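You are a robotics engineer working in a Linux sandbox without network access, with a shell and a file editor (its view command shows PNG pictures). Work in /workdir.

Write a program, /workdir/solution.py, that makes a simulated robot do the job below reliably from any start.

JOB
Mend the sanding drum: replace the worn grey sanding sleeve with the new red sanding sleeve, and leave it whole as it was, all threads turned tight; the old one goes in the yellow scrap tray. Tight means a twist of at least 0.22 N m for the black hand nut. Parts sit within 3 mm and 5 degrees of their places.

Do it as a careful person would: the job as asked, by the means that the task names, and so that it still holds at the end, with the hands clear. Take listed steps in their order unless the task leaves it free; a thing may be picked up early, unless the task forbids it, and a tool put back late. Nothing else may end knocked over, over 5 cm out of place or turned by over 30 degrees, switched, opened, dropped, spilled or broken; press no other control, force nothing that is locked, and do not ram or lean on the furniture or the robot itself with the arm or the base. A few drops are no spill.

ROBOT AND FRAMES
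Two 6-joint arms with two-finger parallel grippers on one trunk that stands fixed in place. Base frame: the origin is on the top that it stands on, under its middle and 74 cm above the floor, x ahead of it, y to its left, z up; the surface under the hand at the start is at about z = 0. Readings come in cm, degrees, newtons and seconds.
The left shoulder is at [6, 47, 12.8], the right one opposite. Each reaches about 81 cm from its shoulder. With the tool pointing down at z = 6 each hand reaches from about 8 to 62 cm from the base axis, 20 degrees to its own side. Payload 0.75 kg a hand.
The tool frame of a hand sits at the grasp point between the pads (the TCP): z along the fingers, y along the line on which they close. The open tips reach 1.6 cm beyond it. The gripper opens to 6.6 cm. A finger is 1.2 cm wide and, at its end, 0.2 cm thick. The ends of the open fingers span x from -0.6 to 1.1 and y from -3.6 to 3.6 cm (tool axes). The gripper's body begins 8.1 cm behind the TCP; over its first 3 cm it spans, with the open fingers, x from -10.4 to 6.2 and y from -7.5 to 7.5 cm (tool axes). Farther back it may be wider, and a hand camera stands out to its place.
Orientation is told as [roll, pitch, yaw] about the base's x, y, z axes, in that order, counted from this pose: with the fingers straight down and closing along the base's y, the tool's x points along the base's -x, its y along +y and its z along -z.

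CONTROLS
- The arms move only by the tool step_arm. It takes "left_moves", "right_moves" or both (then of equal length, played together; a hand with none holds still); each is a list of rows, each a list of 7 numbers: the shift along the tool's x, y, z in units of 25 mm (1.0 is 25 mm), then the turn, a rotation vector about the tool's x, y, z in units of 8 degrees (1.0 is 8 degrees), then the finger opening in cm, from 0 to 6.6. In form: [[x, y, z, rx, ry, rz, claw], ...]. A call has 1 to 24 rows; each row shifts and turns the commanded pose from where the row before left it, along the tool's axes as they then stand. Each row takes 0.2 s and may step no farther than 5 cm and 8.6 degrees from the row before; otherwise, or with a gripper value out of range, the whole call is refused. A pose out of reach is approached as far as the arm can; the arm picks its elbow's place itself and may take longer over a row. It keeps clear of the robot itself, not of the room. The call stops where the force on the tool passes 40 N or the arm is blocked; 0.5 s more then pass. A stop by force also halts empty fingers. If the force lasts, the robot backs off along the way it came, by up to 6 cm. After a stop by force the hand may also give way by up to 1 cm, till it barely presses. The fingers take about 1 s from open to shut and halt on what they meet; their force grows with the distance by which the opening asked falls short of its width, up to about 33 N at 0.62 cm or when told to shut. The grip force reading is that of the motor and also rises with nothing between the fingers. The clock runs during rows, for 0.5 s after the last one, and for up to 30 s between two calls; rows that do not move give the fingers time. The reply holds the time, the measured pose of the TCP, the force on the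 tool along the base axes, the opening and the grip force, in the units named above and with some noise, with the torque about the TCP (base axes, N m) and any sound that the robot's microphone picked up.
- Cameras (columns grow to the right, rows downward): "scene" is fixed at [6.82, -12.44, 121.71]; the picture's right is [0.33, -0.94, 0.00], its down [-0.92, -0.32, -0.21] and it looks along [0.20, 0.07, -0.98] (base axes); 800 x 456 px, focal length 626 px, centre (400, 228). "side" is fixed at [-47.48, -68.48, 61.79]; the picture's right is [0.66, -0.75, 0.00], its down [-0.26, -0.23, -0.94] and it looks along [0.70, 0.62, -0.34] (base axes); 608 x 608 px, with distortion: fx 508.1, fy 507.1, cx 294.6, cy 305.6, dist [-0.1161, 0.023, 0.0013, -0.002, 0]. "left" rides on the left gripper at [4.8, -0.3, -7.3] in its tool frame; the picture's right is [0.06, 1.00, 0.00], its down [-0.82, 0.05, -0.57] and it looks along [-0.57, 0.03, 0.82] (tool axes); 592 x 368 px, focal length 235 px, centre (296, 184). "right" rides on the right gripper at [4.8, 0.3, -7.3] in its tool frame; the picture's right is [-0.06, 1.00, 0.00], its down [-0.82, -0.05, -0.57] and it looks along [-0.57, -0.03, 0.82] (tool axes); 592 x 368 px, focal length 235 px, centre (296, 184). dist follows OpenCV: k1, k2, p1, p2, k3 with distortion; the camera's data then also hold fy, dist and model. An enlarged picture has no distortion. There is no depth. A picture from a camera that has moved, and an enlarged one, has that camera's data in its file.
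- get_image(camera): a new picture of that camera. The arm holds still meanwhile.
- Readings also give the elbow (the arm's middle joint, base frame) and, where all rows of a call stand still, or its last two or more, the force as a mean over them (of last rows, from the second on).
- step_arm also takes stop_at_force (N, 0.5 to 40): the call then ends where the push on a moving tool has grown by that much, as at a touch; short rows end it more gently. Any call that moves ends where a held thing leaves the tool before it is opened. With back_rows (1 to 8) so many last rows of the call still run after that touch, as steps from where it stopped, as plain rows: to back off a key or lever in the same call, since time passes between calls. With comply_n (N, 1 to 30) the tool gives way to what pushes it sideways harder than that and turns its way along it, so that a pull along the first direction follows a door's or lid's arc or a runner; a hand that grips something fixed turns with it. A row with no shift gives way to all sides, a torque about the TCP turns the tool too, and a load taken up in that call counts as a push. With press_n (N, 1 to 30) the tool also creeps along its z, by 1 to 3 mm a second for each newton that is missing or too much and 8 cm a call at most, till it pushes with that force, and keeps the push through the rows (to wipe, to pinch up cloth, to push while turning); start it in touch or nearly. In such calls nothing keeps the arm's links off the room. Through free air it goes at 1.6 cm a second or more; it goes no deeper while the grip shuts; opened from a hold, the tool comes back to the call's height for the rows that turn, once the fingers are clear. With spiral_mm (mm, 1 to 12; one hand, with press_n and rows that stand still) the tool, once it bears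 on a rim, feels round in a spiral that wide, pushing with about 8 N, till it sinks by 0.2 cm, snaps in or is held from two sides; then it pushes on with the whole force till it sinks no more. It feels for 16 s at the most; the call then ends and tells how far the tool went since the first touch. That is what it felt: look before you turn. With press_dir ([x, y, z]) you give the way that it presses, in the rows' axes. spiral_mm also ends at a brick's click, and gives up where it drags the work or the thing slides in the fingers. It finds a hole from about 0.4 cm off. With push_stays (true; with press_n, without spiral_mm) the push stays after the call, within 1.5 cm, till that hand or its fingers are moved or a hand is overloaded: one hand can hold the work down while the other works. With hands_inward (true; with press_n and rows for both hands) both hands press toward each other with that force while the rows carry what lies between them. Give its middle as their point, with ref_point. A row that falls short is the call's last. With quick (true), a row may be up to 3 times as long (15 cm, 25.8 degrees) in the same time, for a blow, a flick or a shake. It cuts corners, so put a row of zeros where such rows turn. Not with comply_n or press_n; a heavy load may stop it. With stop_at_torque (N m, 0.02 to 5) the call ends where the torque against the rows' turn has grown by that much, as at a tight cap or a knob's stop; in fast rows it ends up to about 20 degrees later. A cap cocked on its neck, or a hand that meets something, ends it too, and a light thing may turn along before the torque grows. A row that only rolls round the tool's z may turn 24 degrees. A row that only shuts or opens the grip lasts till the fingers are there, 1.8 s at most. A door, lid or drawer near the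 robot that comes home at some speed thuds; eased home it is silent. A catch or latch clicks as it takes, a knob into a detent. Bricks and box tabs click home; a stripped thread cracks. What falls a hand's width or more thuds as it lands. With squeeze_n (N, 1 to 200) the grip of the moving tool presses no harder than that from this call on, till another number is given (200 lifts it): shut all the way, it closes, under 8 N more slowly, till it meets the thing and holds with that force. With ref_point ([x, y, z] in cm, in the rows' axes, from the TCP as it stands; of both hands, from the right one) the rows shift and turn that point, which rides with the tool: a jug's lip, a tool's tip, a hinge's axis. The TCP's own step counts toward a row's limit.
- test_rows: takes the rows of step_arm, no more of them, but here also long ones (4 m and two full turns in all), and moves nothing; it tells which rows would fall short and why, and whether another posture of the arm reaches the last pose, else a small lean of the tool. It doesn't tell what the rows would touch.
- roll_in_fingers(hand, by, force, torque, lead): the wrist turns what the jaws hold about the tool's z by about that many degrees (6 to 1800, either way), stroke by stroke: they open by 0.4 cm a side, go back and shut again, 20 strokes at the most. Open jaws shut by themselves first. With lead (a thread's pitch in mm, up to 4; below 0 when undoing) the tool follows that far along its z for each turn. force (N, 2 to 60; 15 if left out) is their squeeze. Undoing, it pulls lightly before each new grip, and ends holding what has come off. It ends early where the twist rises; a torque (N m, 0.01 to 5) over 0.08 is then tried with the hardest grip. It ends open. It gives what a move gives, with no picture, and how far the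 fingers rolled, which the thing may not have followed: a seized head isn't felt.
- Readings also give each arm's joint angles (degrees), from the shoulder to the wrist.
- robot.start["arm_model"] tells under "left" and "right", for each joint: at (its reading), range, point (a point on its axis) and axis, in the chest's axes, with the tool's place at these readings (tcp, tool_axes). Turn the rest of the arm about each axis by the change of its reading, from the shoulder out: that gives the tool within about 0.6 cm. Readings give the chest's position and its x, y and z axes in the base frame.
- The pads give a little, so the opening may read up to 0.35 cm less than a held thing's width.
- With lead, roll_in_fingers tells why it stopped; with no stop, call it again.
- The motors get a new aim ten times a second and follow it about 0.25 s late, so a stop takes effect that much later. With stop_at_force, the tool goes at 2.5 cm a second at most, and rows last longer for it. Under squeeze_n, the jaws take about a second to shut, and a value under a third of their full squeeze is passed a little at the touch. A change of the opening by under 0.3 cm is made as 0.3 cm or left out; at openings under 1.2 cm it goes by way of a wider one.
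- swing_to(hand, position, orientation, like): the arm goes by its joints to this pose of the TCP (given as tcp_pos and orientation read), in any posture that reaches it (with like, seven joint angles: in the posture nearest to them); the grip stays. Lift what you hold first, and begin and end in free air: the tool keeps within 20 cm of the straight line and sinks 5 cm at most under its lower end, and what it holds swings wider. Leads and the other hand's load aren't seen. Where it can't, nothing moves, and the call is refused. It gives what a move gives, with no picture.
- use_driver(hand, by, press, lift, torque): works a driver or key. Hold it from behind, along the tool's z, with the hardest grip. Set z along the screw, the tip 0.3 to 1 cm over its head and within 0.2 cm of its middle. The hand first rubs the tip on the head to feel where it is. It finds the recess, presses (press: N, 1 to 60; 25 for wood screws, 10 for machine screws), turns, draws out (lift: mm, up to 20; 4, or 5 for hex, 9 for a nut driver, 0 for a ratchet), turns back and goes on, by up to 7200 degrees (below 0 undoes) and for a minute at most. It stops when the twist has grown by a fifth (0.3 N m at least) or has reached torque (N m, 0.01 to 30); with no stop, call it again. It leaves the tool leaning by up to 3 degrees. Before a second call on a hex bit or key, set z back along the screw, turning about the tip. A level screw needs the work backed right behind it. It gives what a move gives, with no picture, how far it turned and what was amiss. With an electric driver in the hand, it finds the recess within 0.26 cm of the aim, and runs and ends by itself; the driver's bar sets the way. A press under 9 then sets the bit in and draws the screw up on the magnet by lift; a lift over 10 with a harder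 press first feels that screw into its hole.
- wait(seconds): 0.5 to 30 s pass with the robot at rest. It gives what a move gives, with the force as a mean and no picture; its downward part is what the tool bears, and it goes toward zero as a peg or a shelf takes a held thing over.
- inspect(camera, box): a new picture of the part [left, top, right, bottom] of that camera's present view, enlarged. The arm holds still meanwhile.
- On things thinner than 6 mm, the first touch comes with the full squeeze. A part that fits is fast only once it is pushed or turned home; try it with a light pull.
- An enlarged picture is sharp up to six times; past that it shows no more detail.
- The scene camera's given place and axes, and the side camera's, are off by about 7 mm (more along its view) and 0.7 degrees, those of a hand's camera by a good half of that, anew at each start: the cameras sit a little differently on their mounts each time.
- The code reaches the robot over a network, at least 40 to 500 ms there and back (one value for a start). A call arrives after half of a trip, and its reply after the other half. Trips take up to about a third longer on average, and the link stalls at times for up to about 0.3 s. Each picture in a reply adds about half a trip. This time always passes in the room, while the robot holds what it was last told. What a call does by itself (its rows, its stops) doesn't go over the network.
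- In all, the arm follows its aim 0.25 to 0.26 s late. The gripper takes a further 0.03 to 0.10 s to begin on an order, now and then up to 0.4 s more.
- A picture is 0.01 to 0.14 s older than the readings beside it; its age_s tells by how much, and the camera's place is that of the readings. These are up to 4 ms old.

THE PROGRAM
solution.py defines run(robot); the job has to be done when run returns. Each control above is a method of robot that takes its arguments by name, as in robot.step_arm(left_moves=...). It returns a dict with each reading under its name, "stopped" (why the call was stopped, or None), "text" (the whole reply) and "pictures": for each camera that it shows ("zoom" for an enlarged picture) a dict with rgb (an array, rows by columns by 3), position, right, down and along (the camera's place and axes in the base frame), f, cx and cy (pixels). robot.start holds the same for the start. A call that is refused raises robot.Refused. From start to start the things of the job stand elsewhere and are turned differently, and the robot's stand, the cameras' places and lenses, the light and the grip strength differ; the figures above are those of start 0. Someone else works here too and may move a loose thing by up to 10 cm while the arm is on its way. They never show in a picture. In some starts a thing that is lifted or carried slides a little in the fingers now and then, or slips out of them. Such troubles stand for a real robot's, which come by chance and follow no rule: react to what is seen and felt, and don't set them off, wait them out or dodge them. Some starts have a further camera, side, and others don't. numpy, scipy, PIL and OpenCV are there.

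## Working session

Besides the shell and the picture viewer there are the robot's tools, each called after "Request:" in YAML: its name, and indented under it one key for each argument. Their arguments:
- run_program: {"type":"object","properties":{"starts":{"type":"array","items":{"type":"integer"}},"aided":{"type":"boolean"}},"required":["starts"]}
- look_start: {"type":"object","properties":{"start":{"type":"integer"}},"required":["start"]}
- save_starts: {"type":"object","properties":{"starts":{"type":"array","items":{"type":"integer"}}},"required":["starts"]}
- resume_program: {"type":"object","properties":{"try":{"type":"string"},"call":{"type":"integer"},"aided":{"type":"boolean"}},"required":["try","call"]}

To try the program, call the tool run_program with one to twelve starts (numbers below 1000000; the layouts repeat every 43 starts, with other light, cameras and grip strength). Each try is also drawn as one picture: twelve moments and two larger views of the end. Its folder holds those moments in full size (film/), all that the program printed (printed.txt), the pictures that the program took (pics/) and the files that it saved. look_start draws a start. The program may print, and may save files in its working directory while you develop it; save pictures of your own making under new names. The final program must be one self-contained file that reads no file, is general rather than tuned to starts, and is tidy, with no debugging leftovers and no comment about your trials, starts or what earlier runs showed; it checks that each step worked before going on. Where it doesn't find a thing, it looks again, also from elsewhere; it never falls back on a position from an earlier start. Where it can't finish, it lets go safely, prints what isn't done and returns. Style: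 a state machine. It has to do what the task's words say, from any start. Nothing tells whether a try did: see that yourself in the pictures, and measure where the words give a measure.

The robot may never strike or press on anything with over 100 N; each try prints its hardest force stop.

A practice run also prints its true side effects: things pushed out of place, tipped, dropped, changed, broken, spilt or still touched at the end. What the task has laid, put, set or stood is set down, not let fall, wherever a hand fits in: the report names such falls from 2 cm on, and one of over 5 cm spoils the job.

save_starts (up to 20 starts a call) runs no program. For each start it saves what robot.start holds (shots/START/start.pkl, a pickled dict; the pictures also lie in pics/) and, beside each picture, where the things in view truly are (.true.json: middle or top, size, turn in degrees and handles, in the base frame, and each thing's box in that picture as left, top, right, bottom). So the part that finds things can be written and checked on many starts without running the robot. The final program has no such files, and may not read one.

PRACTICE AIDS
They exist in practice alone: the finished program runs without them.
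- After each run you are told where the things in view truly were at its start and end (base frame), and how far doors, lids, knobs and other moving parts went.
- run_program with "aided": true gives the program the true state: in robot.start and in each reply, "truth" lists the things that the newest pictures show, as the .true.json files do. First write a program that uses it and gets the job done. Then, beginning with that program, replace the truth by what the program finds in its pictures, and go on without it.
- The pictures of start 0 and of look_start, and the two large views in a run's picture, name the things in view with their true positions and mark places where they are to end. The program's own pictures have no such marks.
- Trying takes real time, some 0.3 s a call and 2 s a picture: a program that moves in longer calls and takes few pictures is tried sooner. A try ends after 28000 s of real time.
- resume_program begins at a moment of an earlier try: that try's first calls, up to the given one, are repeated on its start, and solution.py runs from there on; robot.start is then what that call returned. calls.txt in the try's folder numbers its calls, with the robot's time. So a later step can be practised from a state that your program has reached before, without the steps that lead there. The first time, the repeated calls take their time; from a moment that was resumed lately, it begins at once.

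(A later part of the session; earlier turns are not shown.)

View /workdir/viz/a.png

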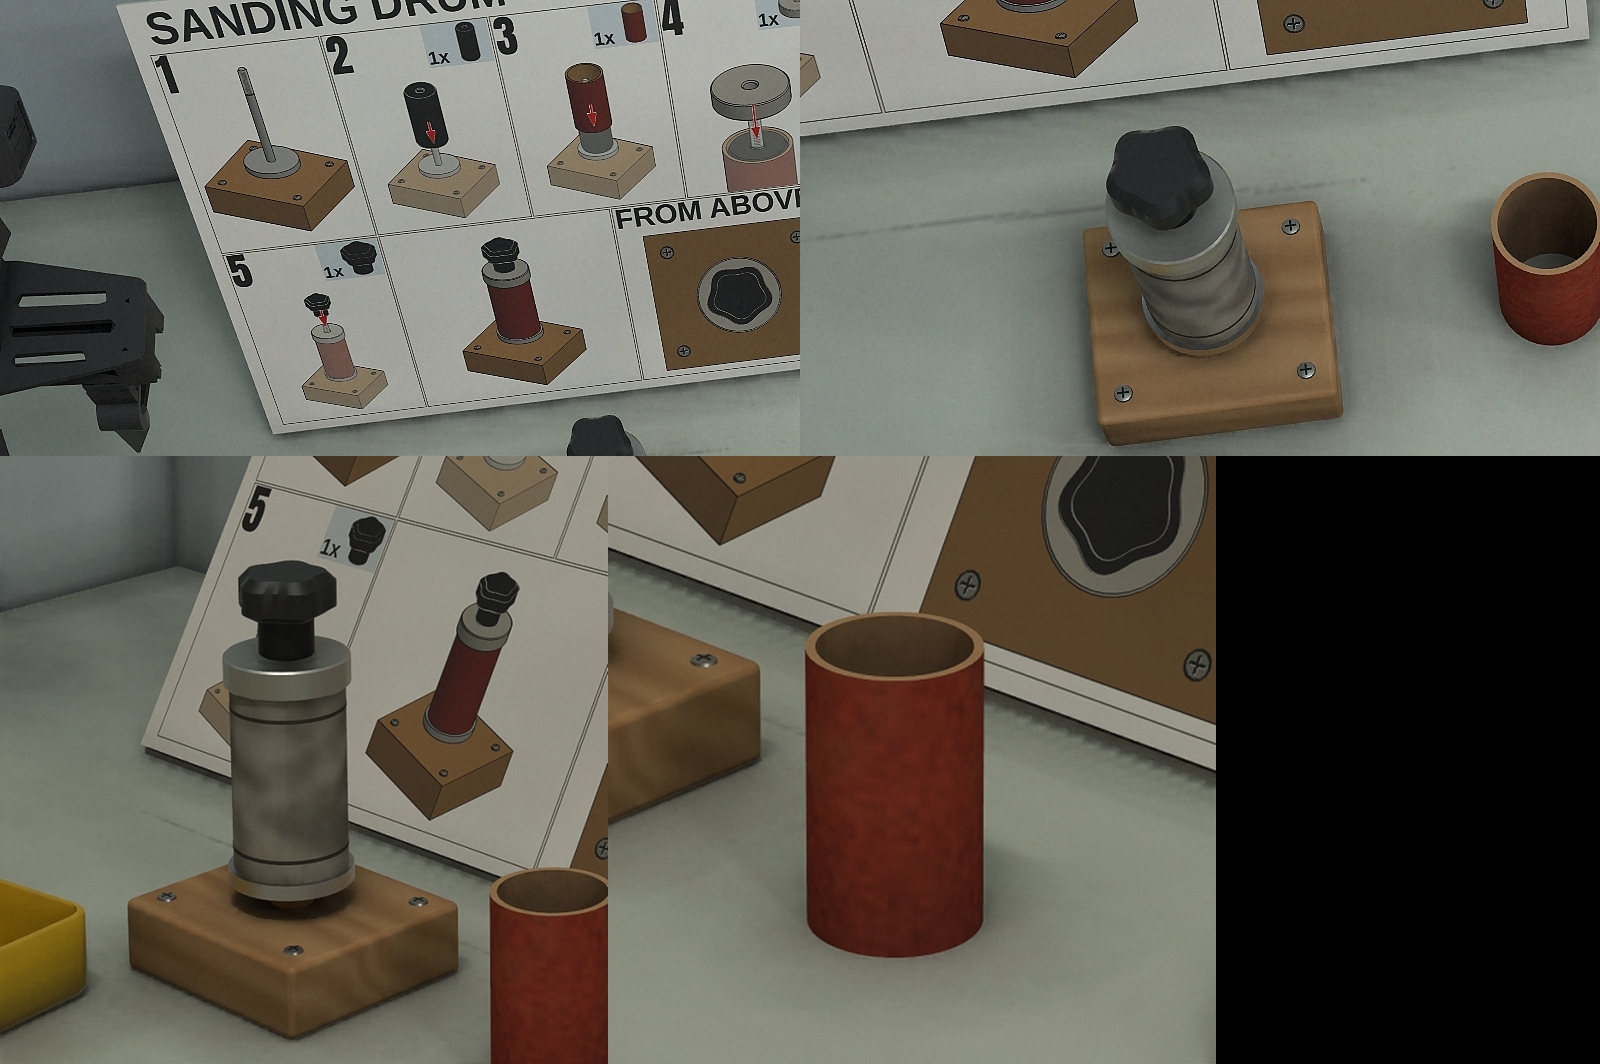

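```bash
cd /workdir
cat > devlib.py <<'E'
import numpy as np, pickle
from scipy.spatial.transform import Rotation as Rot
R0=np.diag([-1.,1,-1])
def ori2R(o): return Rot.from_euler('xyz',o,degrees=True).as_matrix()@R0
def R2ori(R): return Rot.from_matrix(R@R0).as_euler('xyz',degrees=True)
LOG=[]
class Dev:
    def __init__(s,robot):
        s.r=robot; s.last=robot.start
        s.cmd={h:[np.array(s.last[h+'_tcp_pos']),ori2R(s.last[h+'_orientation'])] for h in('left','right')}
        s.claw={h:6.6 for h in('left','right')}
    def call(s,name,tag='',**k):
        r=getattr(s.r,name)(**k)
        LOG.append((name,tag,k,{a:(b if a!='pictures' else {c:{x:y for x,y in p.items() if x!='rgb'} for c,p in b.items()}) for a,b in r.items()}))
        if 'left_tcp_pos' in r or 'right_tcp_pos' in r: s.last={**s.last,**r}
        return r
    def pose(s,h='left'): return np.array(s.last[h+'_tcp_pos']),ori2R(s.last[h+'_orientation'])
    def go(s,p,R=None,h='left',claw=None,step=2.5,still=0,tag='',n=None,**k):
        p0,Ra=s.cmd[h]; p=np.array(p,float); R=Ra if R is None else R
        if claw is not None: s.claw[h]=claw
        rv=Rot.from_matrix(Ra.T@R).as_rotvec()
        n=n or max(1,int(np.ceil(max(np.linalg.norm(p-p0)/step,np.degrees(np.linalg.norm(rv))/8))))
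        rows=[];Rc=Ra
        for i in range(n):
            rows.append([*map(float,Rc.T@(p-p0)/n/2.5),*map(float,np.degrees(rv)/n/8),s.claw[h]])
            Rc=Rc@Rot.from_rotvec(rv/n).as_matrix()
        rows+=[[0]*6+[s.claw[h]]]*still
        for i in range(0,len(rows),24):
            r=s.call('step_arm',tag,**{h+'_moves':rows[i:i+24]},**k)
            if r['stopped']: break
        s.cmd[h]=[p,R]
        s.show(r,h,tag)
        return r
    def show(s,r,h='left',tag=''):
        p,R=s.pose(h)
        print(f"{s.r._n} {tag} t{r['t']} cmd{np.round(s.cmd[h][0],2)} err{np.round(p-s.cmd[h][0],2)} oe{np.round(Rot.from_matrix(R@s.cmd[h][1].T).as_rotvec(degrees=True),1)} F{r[h+'_ft_force']} M{r[h+'_moment']} w{r[h+'_grip_width']} g{r[h+'_gripper_force']} {r['stopped'] or ''}")
    def save(s): pickle.dump(LOG,open('log.pkl','wb'))
def truth(r,name):
    for t in r['truth']:
        if name in t['name'] and 'centre' in t: return t
def proj(p,X):
    d=np.asarray(X,float)-p['position']
    x,y=d@p['right']/(d@p['along']),d@p['down']/(d@p['along'])
    if 'dist' in p:
        k1,k2,p1,p2,k3=p['dist'];r2=x*x+y*y;g=1+k1*r2+k2*r2*r2+k3*r2**3
        x,y=x*g+2*p1*x*y+p2*(r2+2*x*x),y*g+p1*(r2+2*y*y)+2*p2*x*y
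    return np.array([p['cx']+p['f']*x,p['cy']+p.get('fy',p['f'])*y]).T
E
cat > e1.py <<'E'
def run(robot):
    d=Dev(robot); D=np.array(truth(robot.start,'nut')['centre'])
    r=d.go(d.cmd['left'][0],tag='zero'); print(r['text']); print(list(r['pictures']), list(r))
    r=d.go(d.cmd['left'][0],tag='zero')
    P=np.array([D[0]-3,D[1],28])
    r=d.go(P,ori2R([0,0,0]),tag='above'); print(r['text'])
    for i in range(2): d.go(P,tag='zero')
    r=d.call('get_image',camera='left'); print(r['text'], list(r))
    for ax in range(3):
        for st in [.1]*5+[-.1]*8+[.1]*3:
            P[ax]+=st; d.go(P,tag=f'ax{ax}')
    r=d.call('get_image',camera='side')
    u=proj(r['pictures']['side'],P+[0,0,8])
    d.call('inspect',camera='side',box=[int(u[0]-70),int(u[1]-70),int(u[0]+70),int(u[1]+70)])
    d.go([D[0],D[1],23],tag='low')
    d.call('get_image',camera='left')
    d.call('inspect',camera='left',box=[148,0,444,184])
    d.go([D[0],D[1],23],ori2R([0,0,-50]),tag='yaw')
    d.call('get_image',camera='left')
    d.call('inspect',camera='side',box=[int(u[0]-70),int(u[1]-50),int(u[0]+70),int(u[1]+90)])
    d.save()
E
cat devlib.py e1.py > solution.py
```

```text
(no output)
```

Request:
run_program:
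  starts: [1]
  aided: true

```text
start 1: the program ran to its end; ended at 54 s after 62 calls; force stops 0; side effects: none; picture: runs/004_start1/film.png
truly, at the start (base frame, cm): new red sanding sleeve middle [35.7, 0.3, 3.8], turned 174.0 degrees; aluminium drum flange middle [35.8, 14.7, 12.7], turned -90.0 degrees; black hand nut middle [35.8, 14.7, 15.0], turned -90.0 degrees; worn grey sanding sleeve middle [35.8, 14.7, 8.4], turned -90.0 degrees; yellow scrap tray top [21.9, 24.4, 0.4], turned -83.0 degrees; yellow scrap tray middle [21.9, 24.4, 1.8], turned -83.0 degrees; leaflet middle [59.2, -44.8, 13.3], turned -90.0 degrees; leaflet middle [57.2, 18.1, 13.3], turned -90.0 degrees; cork backing block middle [26.8, -21.8, 1.5], turned -90.0 degrees; turned cherry bowl middle [39.8, -16.3, 2.8], turned -90.0 degrees
truly, at the end (base frame, cm): new red sanding sleeve middle [35.7, 0.3, 3.8], turned 174.0 degrees; aluminium drum flange middle [35.8, 14.7, 12.7], turned -90.0 degrees; black hand nut middle [35.8, 14.7, 15.0], turned -90.0 degrees; worn grey sanding sleeve middle [35.8, 14.7, 8.4], turned -90.0 degrees; yellow scrap tray top [21.9, 24.4, 0.4], turned -83.0 degrees; leaflet middle [57.2, 18.1, 13.3], turned -90.0 degrees; yellow scrap tray middle [21.9, 24.4, 1.8], turned -83.0 degrees; turned cherry bowl middle [39.8, -16.3, 2.8], turned -90.0 degrees; leaflet middle [59.2, -44.8, 13.3], turned -90.0 degrees; cork backing block middle [26.8, -21.8, 1.5], turned -90.0 degrees
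ax1 t33.7 cmd[32.8 14.6 28. ] err[-0.02 -0.17 -0.16] oe[ 0.6 -0.1  0.1] F[1.2, -1.2, 2.1] M[0.01, 0.02, -0.02] w6.59 g0.0 
39 ax1 t34.7 cmd[32.8 14.7 28. ] err[-0.02 -0.26 -0.19] oe[ 0.6 -0.1  0.1] F[4.1, -5.2, 6.3] M[0.11, 0.13, -0.04] w6.59 g0.0 
40 ax2 t35.5 cmd[32.8 14.7 28.1] err[-0.04 -0.25 -0.32] oe[ 0.6 -0.1  0.1] F[2.0, -2.4, 3.4] M[-0.04, 0.02, -0.02] w6.59 g0.1 
41 ax2 t36.4 cmd[32.8 14.7 28.2] err[-0.04 -0.25 -0.43] oe[ 0.6 -0.1  0.1] F[-0.8, 0.2, -0.9] M[-0.19, -0.07, -0.06] w6.59 g0.1 
42 ax2 t37.3 cmd[32.8 14.7 28.3] err[-0.08 -0.18 -0.52] oe[0.8 0.  0.1] F[-3.8, 4.2, -4.2] M[-0.19, -0.11, 0.01] w6.59 g0.0 
43 ax2 t38.2 cmd[32.8 14.7 28.4] err[-0.07 -0.14 -0.49] oe[0.8 0.  0.1] F[-5.9, 8.6, -8.7] M[-0.22, -0.12, -0.01] w6.59 g0.0 
44 ax2 t39.0 cmd[32.8 14.7 28.5] err[-0.07 -0.14 -0.57] oe[0.8 0.  0.1] F[-5.8, 6.9, -7.2] M[-0.22, -0.14, 0.0] w6.59 g0.1 
45 ax2 t39.9 cmd[32.8 14.7 28.4] err[-0.07 -0.13 -0.45] oe[0.8 0.  0.1] F[-4.8, 7.0, -7.3] M[-0.17, -0.13, -0.02] w6.59 g0.1 
46 ax2 t40.8 cmd[32.8 14.7 28.3] err[-0.07 -0.14 -0.34] oe[0.8 0.  0.1] F[0.0, -0.2, 1.6] M[0.13, 0.11, -0.03] w6.59 g0.0 
47 ax2 t41.7 cmd[32.8 14.7 28.2] err[-0.02 -0.19 -0.25] oe[ 0.6 -0.1  0.1] F[3.1, -4.8, 4.5] M[0.16, 0.16, 0.04] w6.59 g0.0 
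48 ax2 t42.6 cmd[32.8 14.7 28.1] err[-0.02 -0.18 -0.17] oe[ 0.7 -0.1  0.1] F[3.0, -3.5, 3.9] M[0.14, 0.18, -0.05] w6.59 g0.0 
49 ax2 t43.4 cmd[32.8 14.7 28. ] err[-0.02 -0.23 -0.18] oe[ 0.7 -0.1  0.1] F[4.5, -6.0, 6.4] M[0.14, 0.16, -0.03] w6.59 g0.1 
50 ax2 t44.3 cmd[32.8 14.7 27.9] err[ 0.01 -0.25 -0.22] oe[ 0.7 -0.1  0.1] F[4.2, -5.5, 5.6] M[0.17, 0.16, 0.01] w6.59 g0.1 
51 ax2 t45.2 cmd[32.8 14.7 27.8] err[ 0.01 -0.25 -0.37] oe[0.8 0.  0.1] F[4.0, -5.9, 5.5] M[0.17, 0.16, 0.03] w6.59 g0.0 
52 ax2 t46.2 cmd[32.8 14.7 27.7] err[ 0.02 -0.25 -0.38] oe[0.9 0.1 0.1] F[5.6, -6.7, 6.8] M[0.18, 0.14, 0.03] w6.59 g0.0 
53 ax2 t47.1 cmd[32.8 14.7 27.8] err[ 0.02 -0.25 -0.5 ] oe[0.9 0.1 0.1] F[2.7, -2.3, 1.5] M[-0.01, 0.02, -0.02] w6.59 g0.1 
54 ax2 t48.0 cmd[32.8 14.7 27.9] err[ 0.02 -0.24 -0.6 ] oe[0.9 0.1 0.1] F[-0.8, 0.7, -2.2] M[-0.22, -0.13, 0.01] w6.59 g0.1 
55 ax2 t48.9 cmd[32.8 14.7 28. ] err[-0.05 -0.19 -0.7 ] oe[1.  0.2 0.2] F[-3.4, 5.0, -5.9] M[-0.2, -0.14, -0.01] w6.59 g0.1 
58 low t50.7 cmd[35.8 14.7 23. ] err[-0.12 -0.17  0.48] oe[ 0.1 -0.6  0.1] F[1.6, -1.9, 4.3] M[0.19, 0.11, 0.01] w6.59 g0.0 
61 yaw t53.3 cmd[35.8 14.7 23. ] err[-0.04 -0.14  0.15] oe[ 0.2 -0.4  0.4] F[0.3, -0.1, 2.6] M[0.11, -0.02, 0.03] w6.59 g0.1
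```

```bash
cd /workdir; head -75 runs/004_start1/printed.txt | cut -c1-330; ls runs/004_start1/pics; python3 -c "
import cv2,glob,numpy as np
f=sorted(glob.glob('runs/004_start1/pics/*.png'))[4:];print(f)
i=[cv2.imread(x) for x in f]
cv2.imwrite('viz/a.png',np.vstack([np.hstack([i[2],i[6]]),np.hstack([i[0],i[3],np.zeros((368,32,3),np.uint8)]),np.hstack([i[4],i[5],np.zeros((368,32,3),np.uint8)])]))
"
```

```text
2 zero t0.8 cmd[32.3  39.26 31.77] err[0.   0.01 0.  ] oe[ 0.  -0.1 -0. ] F[1.8, -0.9, 2.0] M[-0.02, 0.17, -0.05] w6.59 g0.0 
t: 0.8
left_tcp_pos: [32.3, 39.27, 31.77]
left_orientation: [0.2, 0.4, 0.0]
left_ft_force: [1.8, -0.9, 2.0]
left_mean force: [1.55, 0.4, 1.97]
left_moment: [-0.02, 0.17, -0.05]
left_grip_width: 6.59
left_gripper_force: 0.0
left_joint angles: [16.5, -13.5, 0.0, 87.3, -0.1, 106.7, 16.4]
left_elbow: [4.8, 47.3, 43.41]
right_tcp_pos: [30.08, -47.01, 32.62]
right_orientation: [0.1, 0.4, -0.1]
right_ft_force: [-0.5, -1.1, -0.3]
right_mean force: [-0.11, -0.52, -1.19]
right_moment: [0.08, -0.19, 0.03]
right_grip_width: 6.59
right_gripper_force: 0.0
right_joint angles: [0.0, -19.2, 0.0, 90.8, 0.1, 108.9, 0.1]
right_elbow: [1.71, -46.99, 43.11]
left joints allow a turn about the tool's z of: [190.0, -150.0]
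chest position: [0.01, 0.01, 12.79]
chest axes: [[1.0, 0.0, 0.0], [0.0, 1.0, 0.0], [0.0, 0.0, 1.0]]
[] ['stopped', 'text', 't', 'left_tcp_pos', 'left_orientation', 'left_ft_force', 'left_mean force', 'left_moment', 'left_grip_width', 'left_gripper_force', 'left_joint angles', 'left_elbow', 'right_tcp_pos', 'right_orientation', 'right_ft_force', 'right_mean force', 'right_moment', 'right_grip_width', 'right_gripper_force', 'rig
3 zero t1.7 cmd[32.3  39.26 31.77] err[ 0.    0.   -0.01] oe[ 0.  -0.1 -0. ] F[2.0, 0.0, 1.7] M[-0.01, 0.17, -0.05] w6.59 g0.0 
4 above t4.4 cmd[32.8 14.7 28. ] err[-0.03  0.15 -0.11] oe[ 0.5 -0.1  0.1] F[-8.2, 9.4, -8.8] M[-0.19, -0.1, -0.05] w6.59 g0.0 
t: 4.4
left_tcp_pos: [32.77, 14.85, 27.89]
left_orientation: [0.5, -0.1, 0.1]
left_ft_force: [-8.2, 9.4, -8.8]
left_moment: [-0.19, -0.1, -0.05]
left_grip_width: 6.59
left_gripper_force: 0.0
left_joint angles: [50.4, 13.6, 0.0, 62.3, -0.3, 104.4, 50.3]
left_elbow: [14.2, 37.1, 40.6]
right_tcp_pos: [30.07, -47.01, 32.62]
right_orientation: [0.0, 0.4, -0.1]
right_ft_force: [-0.4, -0.7, -0.5]
right_moment: [0.05, -0.13, 0.01]
right_grip_width: 6.59
right_gripper_force: 0.0
right_joint angles: [0.0, -19.2, 0.0, 90.8, 0.0, 108.9, 0.1]
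right_elbow: [1.71, -46.99, 43.11]
left joints allow a turn about the tool's z of: [220.0, -120.0]
chest position: [0.01, 0.01, 12.79]
chest axes: [[1.0, 0.0, 0.0], [0.0, 1.0, 0.0], [0.0, 0.0, 1.0]]
5 zero t5.3 cmd[32.8 14.7 28. ] err[-0.02  0.05 -0.1 ] oe[ 0.5 -0.1  0.1] F[-8.0, 10.2, -7.8] M[-0.23, -0.04, -0.07] w6.59 g0.1 
6 zero t6.2 cmd[32.8 14.7 28. ] err[-0.01  0.04 -0.08] oe[ 0.4 -0.1  0.1] F[-7.2, 9.4, -6.9] M[-0.2, -0.06, -0.08] w6.59 g0.1 
taken ['stopped', 'text', 'taken', 'truth', 'pictures']
8 ax0 t7.3 cmd[32.9 14.7 28. ] err[-0.05 -0.07 -0.13] oe[ 0.5 -0.1  0. ] F[-8.4, 8.8, -8.0] M[-0.17, -0.09, -0.02] w6.59 g0.0 
9 ax0 t8.2 cmd[33.  14.7 28. ] err[-0.14 -0.08 -0.12] oe[ 0.5 -0.1  0. ] F[-7.6, 8.7, -7.8] M[-0.19, -0.1, -0.06] w6.59 g0.1 
10 ax0 t9.1 cmd[33.1 14.7 28. ] err[-0.19 -0.11 -0.1 ] oe[ 0.5 -0.1  0.1] F[-8.3, 9.7, -7.1] M[-0.19, -0.05, -0.02] w6.59 g0.1 
11 ax0 t9.9 cmd[33.2 14.7 28. ] err[-0.28 -0.12 -0.09] oe[ 0.5 -0.1  0.1] F[-5.4, 5.4, -5.5] M[-0.07, 0.04, -0.01] w6.59 g0.1 
12 ax0 t10.8 cmd[33.3 14.7 28. ] err[-0.29 -0.12 -0.14] oe[ 0.5 -0.1  0.1] F[-8.9, 10.5, -7.8] M[-0.12, -0.01, 0.01] w6.59 g0.1 
13 ax0 t11.7 cmd[33.2 14.7 28. ] err[-0.17 -0.13 -0.13] oe[ 0.5 -0.1  0.1] F[-6.7, 9.2, -7.4] M[-0.15, -0.08, 0.02] w6.59 g0.1 
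14 ax0 t12.6 cmd[33.1 14.7 28. ] err[-0.06 -0.13 -0.12] oe[ 0.5 -0.1  0.1] F[-5.8, 7.6, -6.9] M[-0.16, -0.06, -0.01] w6.59 g0.0 
15 ax0 t13.4 cmd[33.  14.7 28. ] err[ 0.04 -0.14 -0.11] oe[ 0.5 -0.1  0.1] F[-1.4, 2.8, -1.2] M[-0.1, 0.02, -0.01] w6.59 g0.1 
16 ax0 t14.3 cmd[32.9 14.7 28. ] err[ 0.09 -0.18 -0.13] oe[ 0.5 -0.1  0.1] F[2.3, -1.1, 2.7] M[-0.01, 0.05, -0.04] w6.59 g0.1 
17 ax0 t15.2 cmd[32.8 14.7 28. ] err[ 0.11 -0.14 -0.27] oe[0.7 0.  0.1] F[4.5, -5.3, 5.3] M[0.15, 0.18, -0.05] w6.59 g0.0 
18 ax0 t16.1 cmd[32.7 14.7 28. ] err[ 0.18 -0.14 -0.31] oe[0.8 0.1 0.1] F[4.8, -5.6, 5.9] M[0.11, 0.19, -0.02] w6.59 g0.1 
19 ax0 t17.0 cmd[32.6 14.7 28. ] err[ 0.17 -0.25 -0.35] oe[0.8 0.1 0.1] F[3.8, -3.5, 4.7] M[0.09, 0.15, -0.06] w6.59 g0.0 
20 ax0 t17.9 cmd[32.5 14.7 28. ] err[ 0.22 -0.21 -0.53] oe[1.  0.3 0.1] F[7.3, -8.0, 6.1] M[0.12, 0.18, -0.04] w6.59 g0.0 
21 ax0 t18.8 cmd[32.6 14.7 28. ] err[ 0.11 -0.21 -0.54] oe[1.  0.3 0.1] F[6.4, -6.1, 6.1] M[0.13, 0.18, 0.01] w6.59 g0.0 
22 ax0 t19.6 cmd[32.7 14.7 28. ] err[ 0.01 -0.21 -0.55] oe[1.1 0.3 0.1] F[1.9, -4.0, 2.5] M[0.09, 0.14, -0.01] w6.59 g0.1 
23 ax0 t20.5 cmd[32.8 14.7 28. ] err[-0.09 -0.2  -0.55] oe[1.1 0.3 0.1] F[-0.3, 0.1, 0.1] M[0.02, 0.1, -0.03] w6.59 g0.0 
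24 ax1 t21.4 cmd[32.8 14.8 28. ] err[-0.08 -0.3  -0.54] oe[1.  0.3 0.1] F[0.4, -0.4, 0.2] M[0.04, 0.05, 0.03] w6.59 g0.0 
25 ax1 t22.3 cmd[32.8 14.9 28. ] err[-0.06 -0.38 -0.54] oe[1.  0.3 0.2] F[2.8, -3.4, 2.8] M[0.06, 0.11, 0.01] w6.59 g0.1 
26 ax1 t23.1 cmd[32.8 15.  28. ] err[ 0.03 -0.4  -0.56] oe[1.1 0.3 0.2] F[5.8, -7.6, 6.4] M[0.14, 0.2, 0.01] w6.59 g0.1 
27 ax1 t24.0 cmd[32.8 15.1 28. ] err[ 0.03 -0.42 -0.69] oe[1.2 0.4 0.2] F[6.3, -8.4, 6.9] M[0.14, 0.18, 0.01] w6.59 g0.0 
28 ax1 t24.9 cmd[32.8 15.2 28. ] err[ 0.13 -0.4  -0.89] oe[1.4 0.6 0.2] F[7.5, -9.9, 7.0] M[0.14, 0.2, 0.02] w6.59 g0.1 
29 ax1 t25.8 cmd[32.8 15.1 28. ] err[ 0.12 -0.29 -0.89] oe[1.4 0.6 0.2] F[6.4, -8.1, 4.7] M[0.12, 0.12, 0.0] w6.59 g0.1 
30 ax1 t26.7 cmd[32.8 15.  28. ] err[ 0.12 -0.19 -0.89] oe[1.4 0.6 0.2] F[5.3, -4.3, 2.1] M[0.1, 0.1, -0.02] w6.59 g0.0 
31 ax1 t27.6 cmd[32.8 14.9 28. ] err[ 0.11 -0.09 -0.88] oe[1.4 0.5 0.2] F[2.1, -1.9, 0.0] M[0.02, 0.1, 0.01] w6.59 g0.1 
32 ax1 t28.4 cmd[32.8 14.8 28. ] err[ 0.08 -0.03 -0.85] oe[1.3 0.5 0.1] F[-4.0, 6.1, -6.5] M[-0.15, -0.1, -0.05] w6.59 g0.2 
33 ax1 t29.3 cmd[32.8 14.7 28. ] err[ 0.07 -0.04 -0.63] oe[1.1 0.3 0.1] F[-5.0, 6.0, -7.3] M[-0.17, -0.14, -0.04] w6.59 g0.1 
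000_left.json
000_left.png
000_right.json
000_right.png
000_scene.json
000_scene.png
000_side.json
000_side.png
007_left.json
007_left.png
064_side.json
064_side.png
065_zoom.json
065_zoom.png
067_left.json
067_left.png
068_zoom.json
068_zoom.png
071_left.json
071_left.png
072_zoom.json
072_zoom.png
['runs/004_start1/pics/007_left.png', 'runs/004_start1/pics/064_side.png', 'runs/004_start1/pics/065_zoom.png', 'runs/004_start1/pics/067_left.png', 'runs/004_start1/pics/068_zoom.png', 'runs/004_start1/pics/071_left.png', 'runs/004_start1/pics/072_zoom.png']
```

View /workdir/viz/a.png

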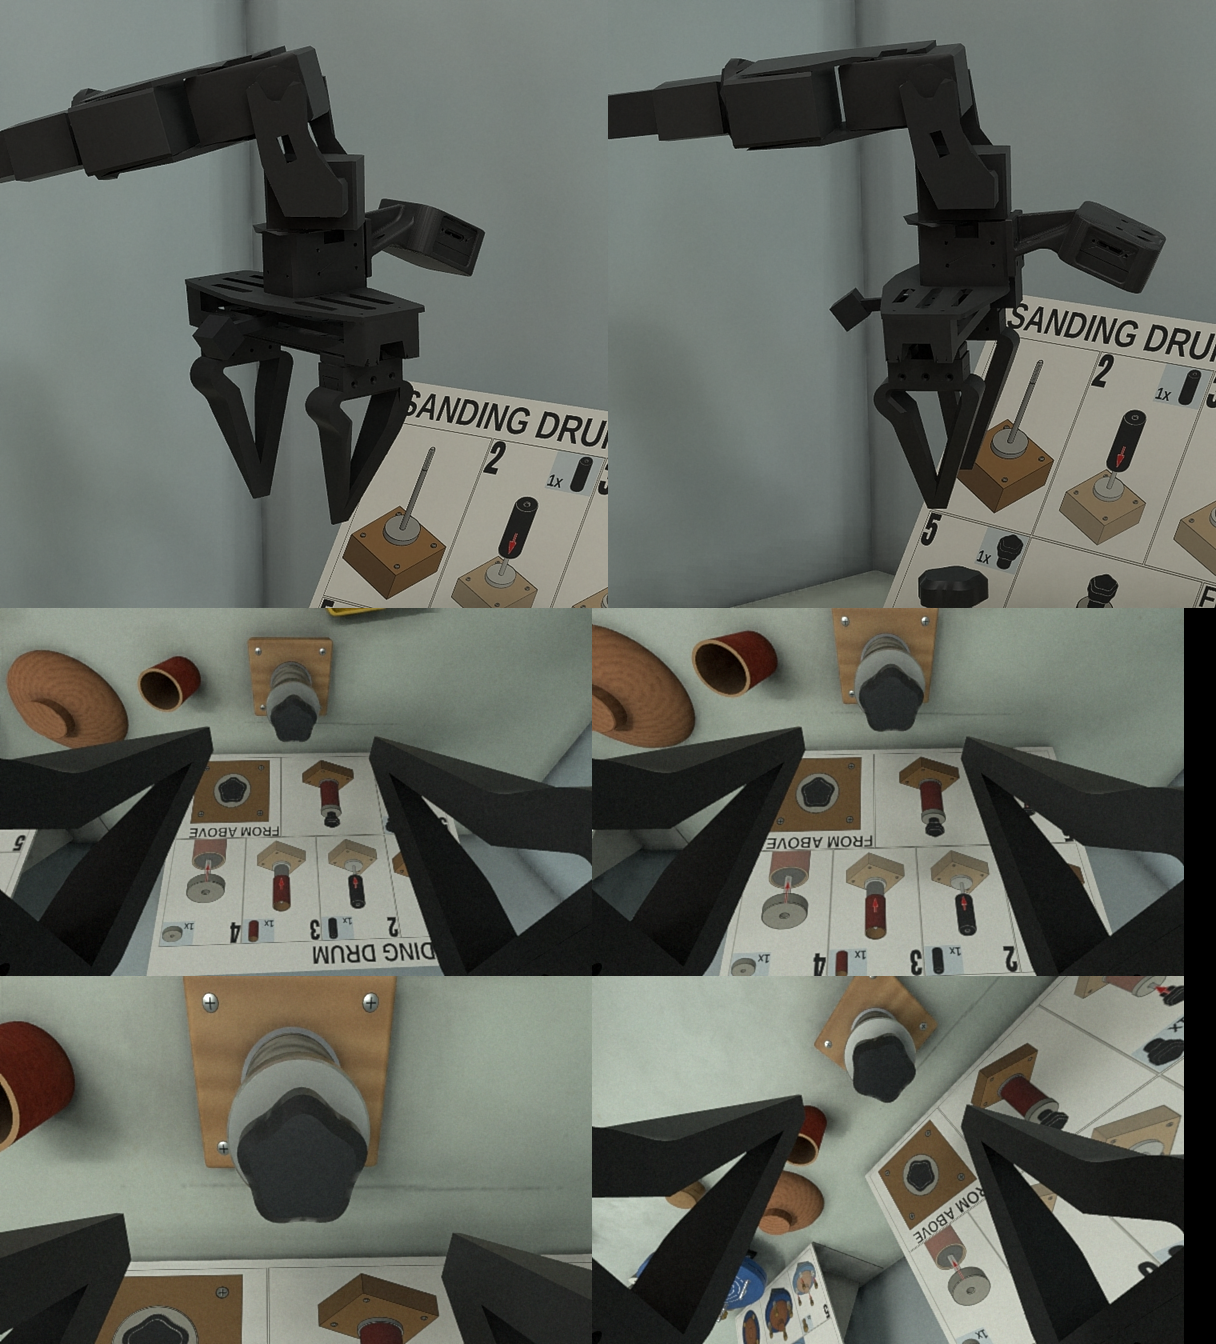

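```bash
cd /workdir; cat > kin.py <<'E'
import numpy as np
from scipy.spatial.transform import Rotation as Rot
class Chain:
    def __init__(s,start,h='left'):
        m=start['arm_model'][h]; k=[i for i,a in enumerate(m['axis']) if np.linalg.norm(a)>.5]; s.k=k
        C=np.array(start['chest axes'],float).T; c=np.array(start['chest position'],float)
        s.at=np.radians(m['at'])[k]; s.pt=np.array(m['point'])[k]@C.T+c
        s.ax=np.array(m['axis'])[k]@C.T; s.ax/=np.linalg.norm(s.ax,axis=1)[:,None]
        s.p0=C@m['tcp']+c; s.R0=Rot.from_matrix(C@np.array(m['tool_axes']).T).as_matrix()
    def fk(s,q):
        R=np.eye(3);t=np.zeros(3);ax=[];pt=[]
        for a,p,d in zip(s.ax,s.pt,q-s.at):
            ax.append(R@a);pt.append(R@p+t)
            Q=Rot.from_rotvec(a*d).as_matrix(); t=t+R@(p-Q@p); R=R@Q
        p=R@s.p0+t; ax=np.array(ax)
        return p,R@s.R0,np.vstack([np.cross(ax,p-np.array(pt)).T,ax.T])
    def ik(s,p,R,q):
        q=np.array(q,float)
        for i in range(30):
            a,B,J=s.fk(q); e=np.r_[p-a,Rot.from_matrix(R@B.T).as_rotvec()]
            dq=np.linalg.solve(J,e); q+=dq/max(1,np.abs(dq).max()/.4)
            if np.abs(dq).max()<1e-7: break
        return q
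E
cat > an1.py <<'E'
import pickle,sys
from kin import *; from devlib import *
st=pickle.load(open('shots/1/start.pkl','rb')); ch=Chain(st)
L=pickle.load(open('runs/004_start1/log.pkl','rb'))
p=np.array(st['left_tcp_pos']);R=ori2R(st['left_orientation'])
np.set_printoptions(precision=2,suppress=True,linewidth=200)
for name,tag,k,r in L:
    if name!='step_arm': continue
    for row in k['left_moves']:
        p=p+R@np.array(row[:3])*2.5; R=R@Rot.from_rotvec(np.array(row[3:6])*8,degrees=True).as_matrix()
    q=np.radians(r['left_joint angles'])[ch.k]
    qm=ch.ik(np.array(r['left_tcp_pos']),ori2R(r['left_orientation']),q); qc=ch.ik(p,R,q)
    J=ch.fk(qm)[2].copy(); J[:3]/=100
    tau=J.T@np.r_[r['left_ft_force'],r['left_moment']]
    print(tag,np.degrees(qm),np.degrees(qc-qm),tau)
E
python3 an1.py
```

```text
zero [ 16.45 -13.54  87.29  -0.06 106.72  16.39] [-0.    0.07 -0.06  0.03  0.09  0.01] [ 0.15 -0.01 -0.64  0.15 -0.23 -0.05]
zero [ 16.47 -13.54  87.31  -0.06 106.7   16.41] [-0.02  0.07 -0.08  0.03  0.11 -0.01] [-0.1   0.06 -0.55 -0.04 -0.22 -0.05]
above [ 50.42  13.64  62.24  -0.37 104.47  50.38] [-0.09  0.12 -0.39  0.41 -0.05 -0.09] [ 0.17  1.59  3.92  0.13  2.27 -0.05]
zero [ 50.49  13.84  61.93  -0.37 104.58  50.45] [-0.17 -0.08 -0.08  0.41 -0.16 -0.16] [-0.08  1.11  3.69  0.07  2.38 -0.07]
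zero [ 50.46  13.82  61.92  -0.3  104.53  50.44] [-0.13 -0.06 -0.06  0.34 -0.12 -0.15] [-0.11  0.91  3.3   0.02  2.16 -0.08]
ax0 [ 50.52  14.14  61.55  -0.37 104.66  50.38] [-0.3  -0.24  0.09  0.41 -0.17 -0.2 ] [ 0.38  1.35  3.65  0.22  2.23 -0.02]
ax0 [ 50.52  14.18  61.47  -0.37 104.69  50.38] [-0.4  -0.12 -0.06  0.41 -0.14 -0.3 ] [ 0.19  1.33  3.5   0.13  2.09 -0.06]
ax0 [ 50.49  14.32  61.23  -0.37 104.8   50.45] [-0.48 -0.12 -0.03  0.41 -0.18 -0.48] [ 0.1   0.88  3.47  0.13  2.36 -0.02]
ax0 [ 50.49  14.36  61.15  -0.37 104.84  50.45] [-0.58 -0.   -0.18  0.41 -0.14 -0.58] [ 0.31  1.14  2.51  0.22  1.48 -0.01]
ax0 [ 50.4   14.47  61.1   -0.37 104.79  50.36] [-0.59  0.05 -0.34  0.41 -0.02 -0.59] [0.04 1.12 3.88 0.1  2.64 0.01]
ax0 [ 50.39  14.52  61.    -0.37 104.83  50.35] [-0.48 -0.16 -0.02  0.41 -0.14 -0.47] [-0.33  1.24  3.39 -0.1   2.09  0.02]
ax0 [ 50.38  14.54  60.95  -0.37 104.86  50.33] [-0.36 -0.34  0.25  0.41 -0.24 -0.36] [-0.16  1.31  3.02 -0.01  1.74 -0.01]
ax0 [ 50.38  14.57  60.89  -0.37 104.89  50.34] [-0.27 -0.51  0.53  0.41 -0.34 -0.26] [-0.29 -0.02  0.66 -0.06  0.54 -0.01]
ax0 [ 50.47  14.55  60.95  -0.37 104.84  50.43] [-0.25 -0.65  0.68  0.41 -0.36 -0.25] [-0.41 -0.77 -1.05 -0.16 -0.44 -0.04]
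ax0 [ 50.54  14.46  61.37  -0.42 104.74  50.49] [-0.22 -0.7   0.48  0.46 -0.32 -0.2 ] [ 0.02 -0.97 -2.18  0.03 -1.15 -0.05]
ax0 [ 50.57  14.5   61.38  -0.4  104.82  50.52] [-0.14 -0.9   0.68  0.44 -0.47 -0.13] [-0.03 -1.18 -2.43  0.05 -1.25 -0.02]
ax0 [ 50.78  14.51  61.44  -0.4  104.75  50.73] [-0.24 -1.06  0.84  0.44 -0.46 -0.23] [-0.24 -1.06 -1.84 -0.07 -0.85 -0.06]
ax0 [ 50.78  14.49  61.83  -0.37 104.67  50.74] [-0.14 -1.18  0.66  0.41 -0.44 -0.14] [-0.2  -0.77 -2.94 -0.05 -1.93 -0.04]
ax0 [ 50.79  14.47  61.88  -0.37 104.64  50.75] [-0.26 -1.02  0.4   0.41 -0.35 -0.25] [-0.46 -1.07 -2.67 -0.16 -1.52  0.01]
ax0 [ 50.82  14.53  61.82  -0.43 104.72  50.76] [-0.39 -0.92  0.25  0.48 -0.37 -0.37] [ 0.46 -0.26 -1.12  0.25 -0.69 -0.01]
ax0 [ 50.81  14.51  61.85  -0.43 104.71  50.76] [-0.49 -0.76  0.01  0.48 -0.29 -0.47] [ 0.1  -0.    0.08  0.1   0.13 -0.03]
ax1 [ 50.77  14.47  61.89  -0.37 104.64  50.73] [-0.53 -0.89  0.23  0.41 -0.3  -0.53] [-0.05  0.06 -0.07 -0.01 -0.05  0.03]
ax1 [ 50.73  14.46  61.9   -0.37 104.63  50.79] [-0.58 -1.07  0.47  0.41 -0.37 -0.68] [-0.01 -0.42 -1.26  0.04 -0.75  0.01]
ax1 [ 50.6   14.5   61.88  -0.44 104.69  50.64] [-0.54 -1.29  0.75  0.48 -0.5  -0.62] [ 0.15 -1.06 -2.84  0.12 -1.65  0.01]
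ax1 [ 50.53  14.4   62.29  -0.42 104.52  50.57] [-0.55 -1.36  0.6   0.46 -0.42 -0.64] [ 0.21 -1.15 -3.13  0.13 -1.84  0.01]
ax1 [ 50.31  14.45  62.61  -0.4  104.43  50.36] [-0.42 -1.59  0.53  0.44 -0.4  -0.51] [ 0.23 -0.93 -3.42  0.16 -2.21  0.02]
ax1 [ 50.31  14.42  62.65  -0.4  104.42  50.36] [-0.33 -1.38  0.23  0.44 -0.31 -0.42] [ 0.12 -0.33 -2.55  0.06 -1.87 -0.  ]
ax1 [ 50.31  14.42  62.65  -0.4  104.42  50.36] [-0.24 -1.2  -0.03  0.44 -0.23 -0.33] [-0.53  0.22 -1.35 -0.24 -1.19 -0.02]
ax1 [ 50.35  14.36  62.72  -0.48 104.35  50.39] [-0.2  -0.96 -0.35  0.52 -0.08 -0.27] [-0.18  0.48 -0.29 -0.02 -0.48  0.01]
ax1 [ 50.39  14.34  62.69  -0.41 104.32  50.34] [-0.15 -0.76 -0.58  0.46  0.02 -0.14] [-0.3   1.51  2.65 -0.12  1.24 -0.05]
ax1 [ 50.51  14.41  62.15  -0.44 104.51  50.45] [-0.18 -0.66 -0.29  0.48 -0.09 -0.16] [ 0.05  1.71  2.9   0.03  1.31 -0.04]
ax1 [ 50.56  14.38  62.13  -0.37 104.48  50.51] [-0.14 -0.44 -0.54  0.42  0.02 -0.14] [ 0.23  1.29  2.81  0.14  1.59 -0.01]
ax1 [ 50.68  14.27  61.87  -0.41 104.42  50.63] [-0.18 -0.16 -0.54  0.46  0.16 -0.17] [-0.27  1.24  3.39 -0.09  2.02 -0.02]
ax1 [ 50.79  14.34  61.31  -0.44 104.64  50.73] [-0.2  -0.03 -0.25  0.49  0.02 -0.18] [-0.1   1.49  3.92  0.01  2.36 -0.03]
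ax1 [ 50.79  14.34  61.31  -0.44 104.64  50.73] [-0.29 -0.22  0.02  0.49 -0.06 -0.26] [-0.19 -1.04 -1.23 -0.11 -0.31 -0.03]
ax1 [ 50.8   14.45  61.16  -0.43 104.82  50.74] [-0.38 -0.51  0.43  0.47 -0.32 -0.37] [-0.05 -0.61 -0.8  -0.02 -0.31 -0.02]
ax1 [ 50.79  14.41  61.28  -0.43 104.74  50.73] [-0.46 -0.66  0.58  0.47 -0.32 -0.45] [ 0.1  -1.49 -2.49  0.05 -1.15 -0.04]
ax2 [ 50.8   14.35  61.43  -0.43 104.65  50.75] [-0.48 -0.53  0.14  0.47 -0.01 -0.46] [ 0.01 -0.98 -1.4   0.03 -0.64 -0.02]
ax2 [ 50.8   14.34  61.46  -0.43 104.63  50.75] [-0.48 -0.46 -0.18  0.47  0.24 -0.46] [ 0.27  0.09  0.15  0.17 -0.06 -0.06]
ax2 [ 50.81  14.34  61.45  -0.48 104.86  50.74] [-0.48 -0.4  -0.46  0.52  0.23 -0.45] [0.1  0.7  1.71 0.09 0.9  0.01]
ax2 [ 50.76  14.36  61.16  -0.48 105.13  50.69] [-0.44 -0.35 -0.46  0.52  0.19 -0.4 ] [-0.37  1.84  3.56 -0.11  1.81 -0.01]
ax2 [ 50.76  14.37  61.1   -0.48 105.17  50.69] [-0.44 -0.3  -0.7   0.52  0.38 -0.4 ] [0.04 1.4  2.94 0.06 1.53 0.  ]
ax2 [ 50.75  14.36  61.07  -0.48 105.21  50.68] [-0.43 -0.36 -0.37  0.52  0.11 -0.39] [-0.29  1.57  2.94 -0.12  1.46 -0.02]
ax2 [ 50.76  14.39  61.02  -0.48 105.24  50.69] [-0.44 -0.45 -0.03  0.52 -0.15 -0.4 ] [ 0.08 -0.48 -0.31  0.03  0.14 -0.03]
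ax2 [ 50.73  14.37  61.06  -0.43 105.    50.67] [-0.4  -0.49  0.22  0.47 -0.13 -0.38] [ 0.24 -0.81 -1.78  0.13 -0.9   0.04]
ax2 [ 50.75  14.4   61.06  -0.49 105.05  50.68] [-0.42 -0.59  0.51  0.54 -0.4  -0.39] [ 0.01 -0.72 -1.48  0.04 -0.69 -0.05]
ax2 [ 50.79  14.43  61.24  -0.49 104.84  50.72] [-0.47 -0.67  0.62  0.54 -0.42 -0.43] [ 0.17 -1.36 -2.58  0.09 -1.28 -0.03]
ax2 [ 50.78  14.42  61.52  -0.49 104.57  50.71] [-0.45 -0.73  0.62  0.54 -0.37 -0.42] [ 0.1  -1.1  -2.26  0.05 -1.14  0.01]
ax2 [ 50.77  14.4   62.05  -0.48 104.2   50.71] [-0.45 -0.76  0.37  0.52 -0.23 -0.42] [ 0.25 -1.05 -2.28  0.13 -1.17  0.03]
ax2 [ 50.75  14.46  62.17  -0.46 104.16  50.7 ] [-0.43 -0.88  0.53  0.51 -0.4  -0.41] [-0.06 -1.37 -2.88 -0.04 -1.5   0.03]
ax2 [ 50.75  14.45  62.22  -0.46 104.11  50.7 ] [-0.43 -0.82  0.19  0.51 -0.14 -0.41] [-0.24 -0.12 -0.88 -0.1  -0.69 -0.02]
ax2 [ 50.75  14.43  62.25  -0.46 104.1   50.69] [-0.42 -0.74 -0.11  0.51  0.09 -0.4 ] [ 0.06  0.52  0.52  0.07 -0.05  0.01]
ax2 [ 50.77  14.35  62.37  -0.45 104.21  50.81] [-0.44 -0.6  -0.51  0.49  0.21 -0.52] [-0.22  1.37  2.25 -0.08  0.94 -0.01]
low [47.81 16.2  67.08 -0.48 96.42 47.81] [-0.5   0.04  0.86  0.52 -0.57 -0.54] [ 0.03 -1.41 -1.48 -0.04 -0.29  0.01]
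yaw [47.71 16.37 67.45 -0.5  96.1  -1.99] [-0.39 -0.11  0.45  0.5  -0.22 -0.73] [-0.1  -1.05 -0.75 -0.13  0.01  0.03]
```

```bash
cd /workdir; cat > vtools.py <<'E'
import json,cv2,numpy as np
def load(path):
    p={k:(np.array(v) if isinstance(v,list) else v) for k,v in json.load(open(path.replace('.png','.json'))).items()}
    p['rgb']=np.ascontiguousarray(cv2.imread(path)[...,::-1]); return p
def ray(p,u):
    u=np.asarray(u,float)
    d=np.outer((u[...,0]-p['cx'])/p['f'],p['right'])+np.outer((u[...,1]-p['cy'])/p['f'],p['down'])+p['along']
    return d
def onz(p,u,z):
    d=ray(p,u); return p['position']+d*((z-p['position'][2])/d[:,2])[:,None]
def tile(ims,n,path,size=None):
    if size: ims=[cv2.resize(i,(size[0],int(i.shape[0]*size[0]/i.shape[1])),interpolation=cv2.INTER_AREA) for i in ims]
    H=max(i.shape[0] for i in ims);W=max(i.shape[1] for i in ims)
    o=np.zeros((H*((len(ims)+n-1)//n),W*n,3),np.uint8)
    for k,i in enumerate(ims): o[k//n*H:k//n*H+i.shape[0],k%n*W:k%n*W+i.shape[1]]=i
    cv2.imwrite(path,o[...,::-1])
E
python3 -c "
from vtools import *
np.set_printoptions(precision=2,suppress=True)
a=load('runs/003_start1/pics/002_zoom.png'); b=load('runs/003_start1/pics/004_zoom.png')
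for z in (2.5,3): print(onz(a,[[310,248],[490,226],[323,393],[505,370]],z))
for z in (2.5,3): print(onz(b,[[166,441],[293,494],[418,445]],z))
d=np.linalg.norm(np.array([35.8,14.7,8])-b['position']); print(d)
for n,w in dict(nut=98,hub=56,flange=128,sleeve=117,low=127).items(): print(n,w/b['f']*((np.array([35.8,14.7,12])-b['position'])@b['along']))
print(load('runs/004_start1/pics/068_zoom.png').keys(), open('runs/004_start1/pics/068_zoom.json').read(),open('runs/004_start1/pics/067_left.json').read())
"

```

```text
[[38.25 19.25  2.5 ]
 [38.24 11.57  2.5 ]
 [31.61 19.21  2.5 ]
 [31.62 11.59  2.5 ]]
[[38.02 19.18  3.  ]
 [38.01 11.54  3.  ]
 [31.41 19.14  3.  ]
 [31.42 11.55  3.  ]]
[[31.96 19.29  2.5 ]
 [32.05 11.63  2.5 ]
 [38.74 11.66  2.5 ]]
[[31.21 18.34  3.  ]
 [31.3  10.76  3.  ]
 [37.92 10.79  3.  ]]
119.3154751069617
nut 3.8701816651498295
hub 2.2115323800856173
flange 5.054931154481411
sleeve 4.620523008393164
low 5.015439504837024
dict_keys(['position', 'right', 'down', 'along', 'f', 'cx', 'cy', 'age_s', 'rgb']) {"position": [30.89, 14.2, 30.6], "right": [-0.062, 0.9981, 0.001], "down": [0.8099, 0.0498, 0.5845], "along": [0.5833, 0.037, -0.8114], "f": 469.5, "cx": 296.0, "cy": 368.0, "age_s": 0.026} {"position": [30.88, 14.2, 30.61], "right": [-0.062, 0.9981, 0.0008], "down": [0.8098, 0.0499, 0.5846], "along": [0.5835, 0.0369, -0.8113], "f": 234.8, "cx": 296.0, "cy": 184.0, "age_s": 0.022}
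```

```bash
cd /workdir; cat > e2.py <<'E'
def run(robot):
    d=Dev(robot); D=np.array(truth(robot.start,'nut')['centre']); ch=Chain(robot.start)
    P=np.array([D[0],D[1],22])
    d.go(P+[0,0,6],ori2R([0,0,-45]),tag='above'); d.go(P,tag='above')
    for i in range(4): d.go(P,tag='hold')
    q=ch.ik(*d.cmd['left'],np.radians(d.last['left_joint angles'])[ch.k])
    for j in [0,1,2,4]:
        for st in [1]*8+[0]*3+[-1]*16+[0]*3+[1]*8:
            q[j]+=np.radians(.2)*st; p,R,_=ch.fk(q); d.go(p,R,tag=f'j{j}')
    d.save()
E
cat devlib.py kin.py e2.py > solution.py
```

```text
(no output)
```

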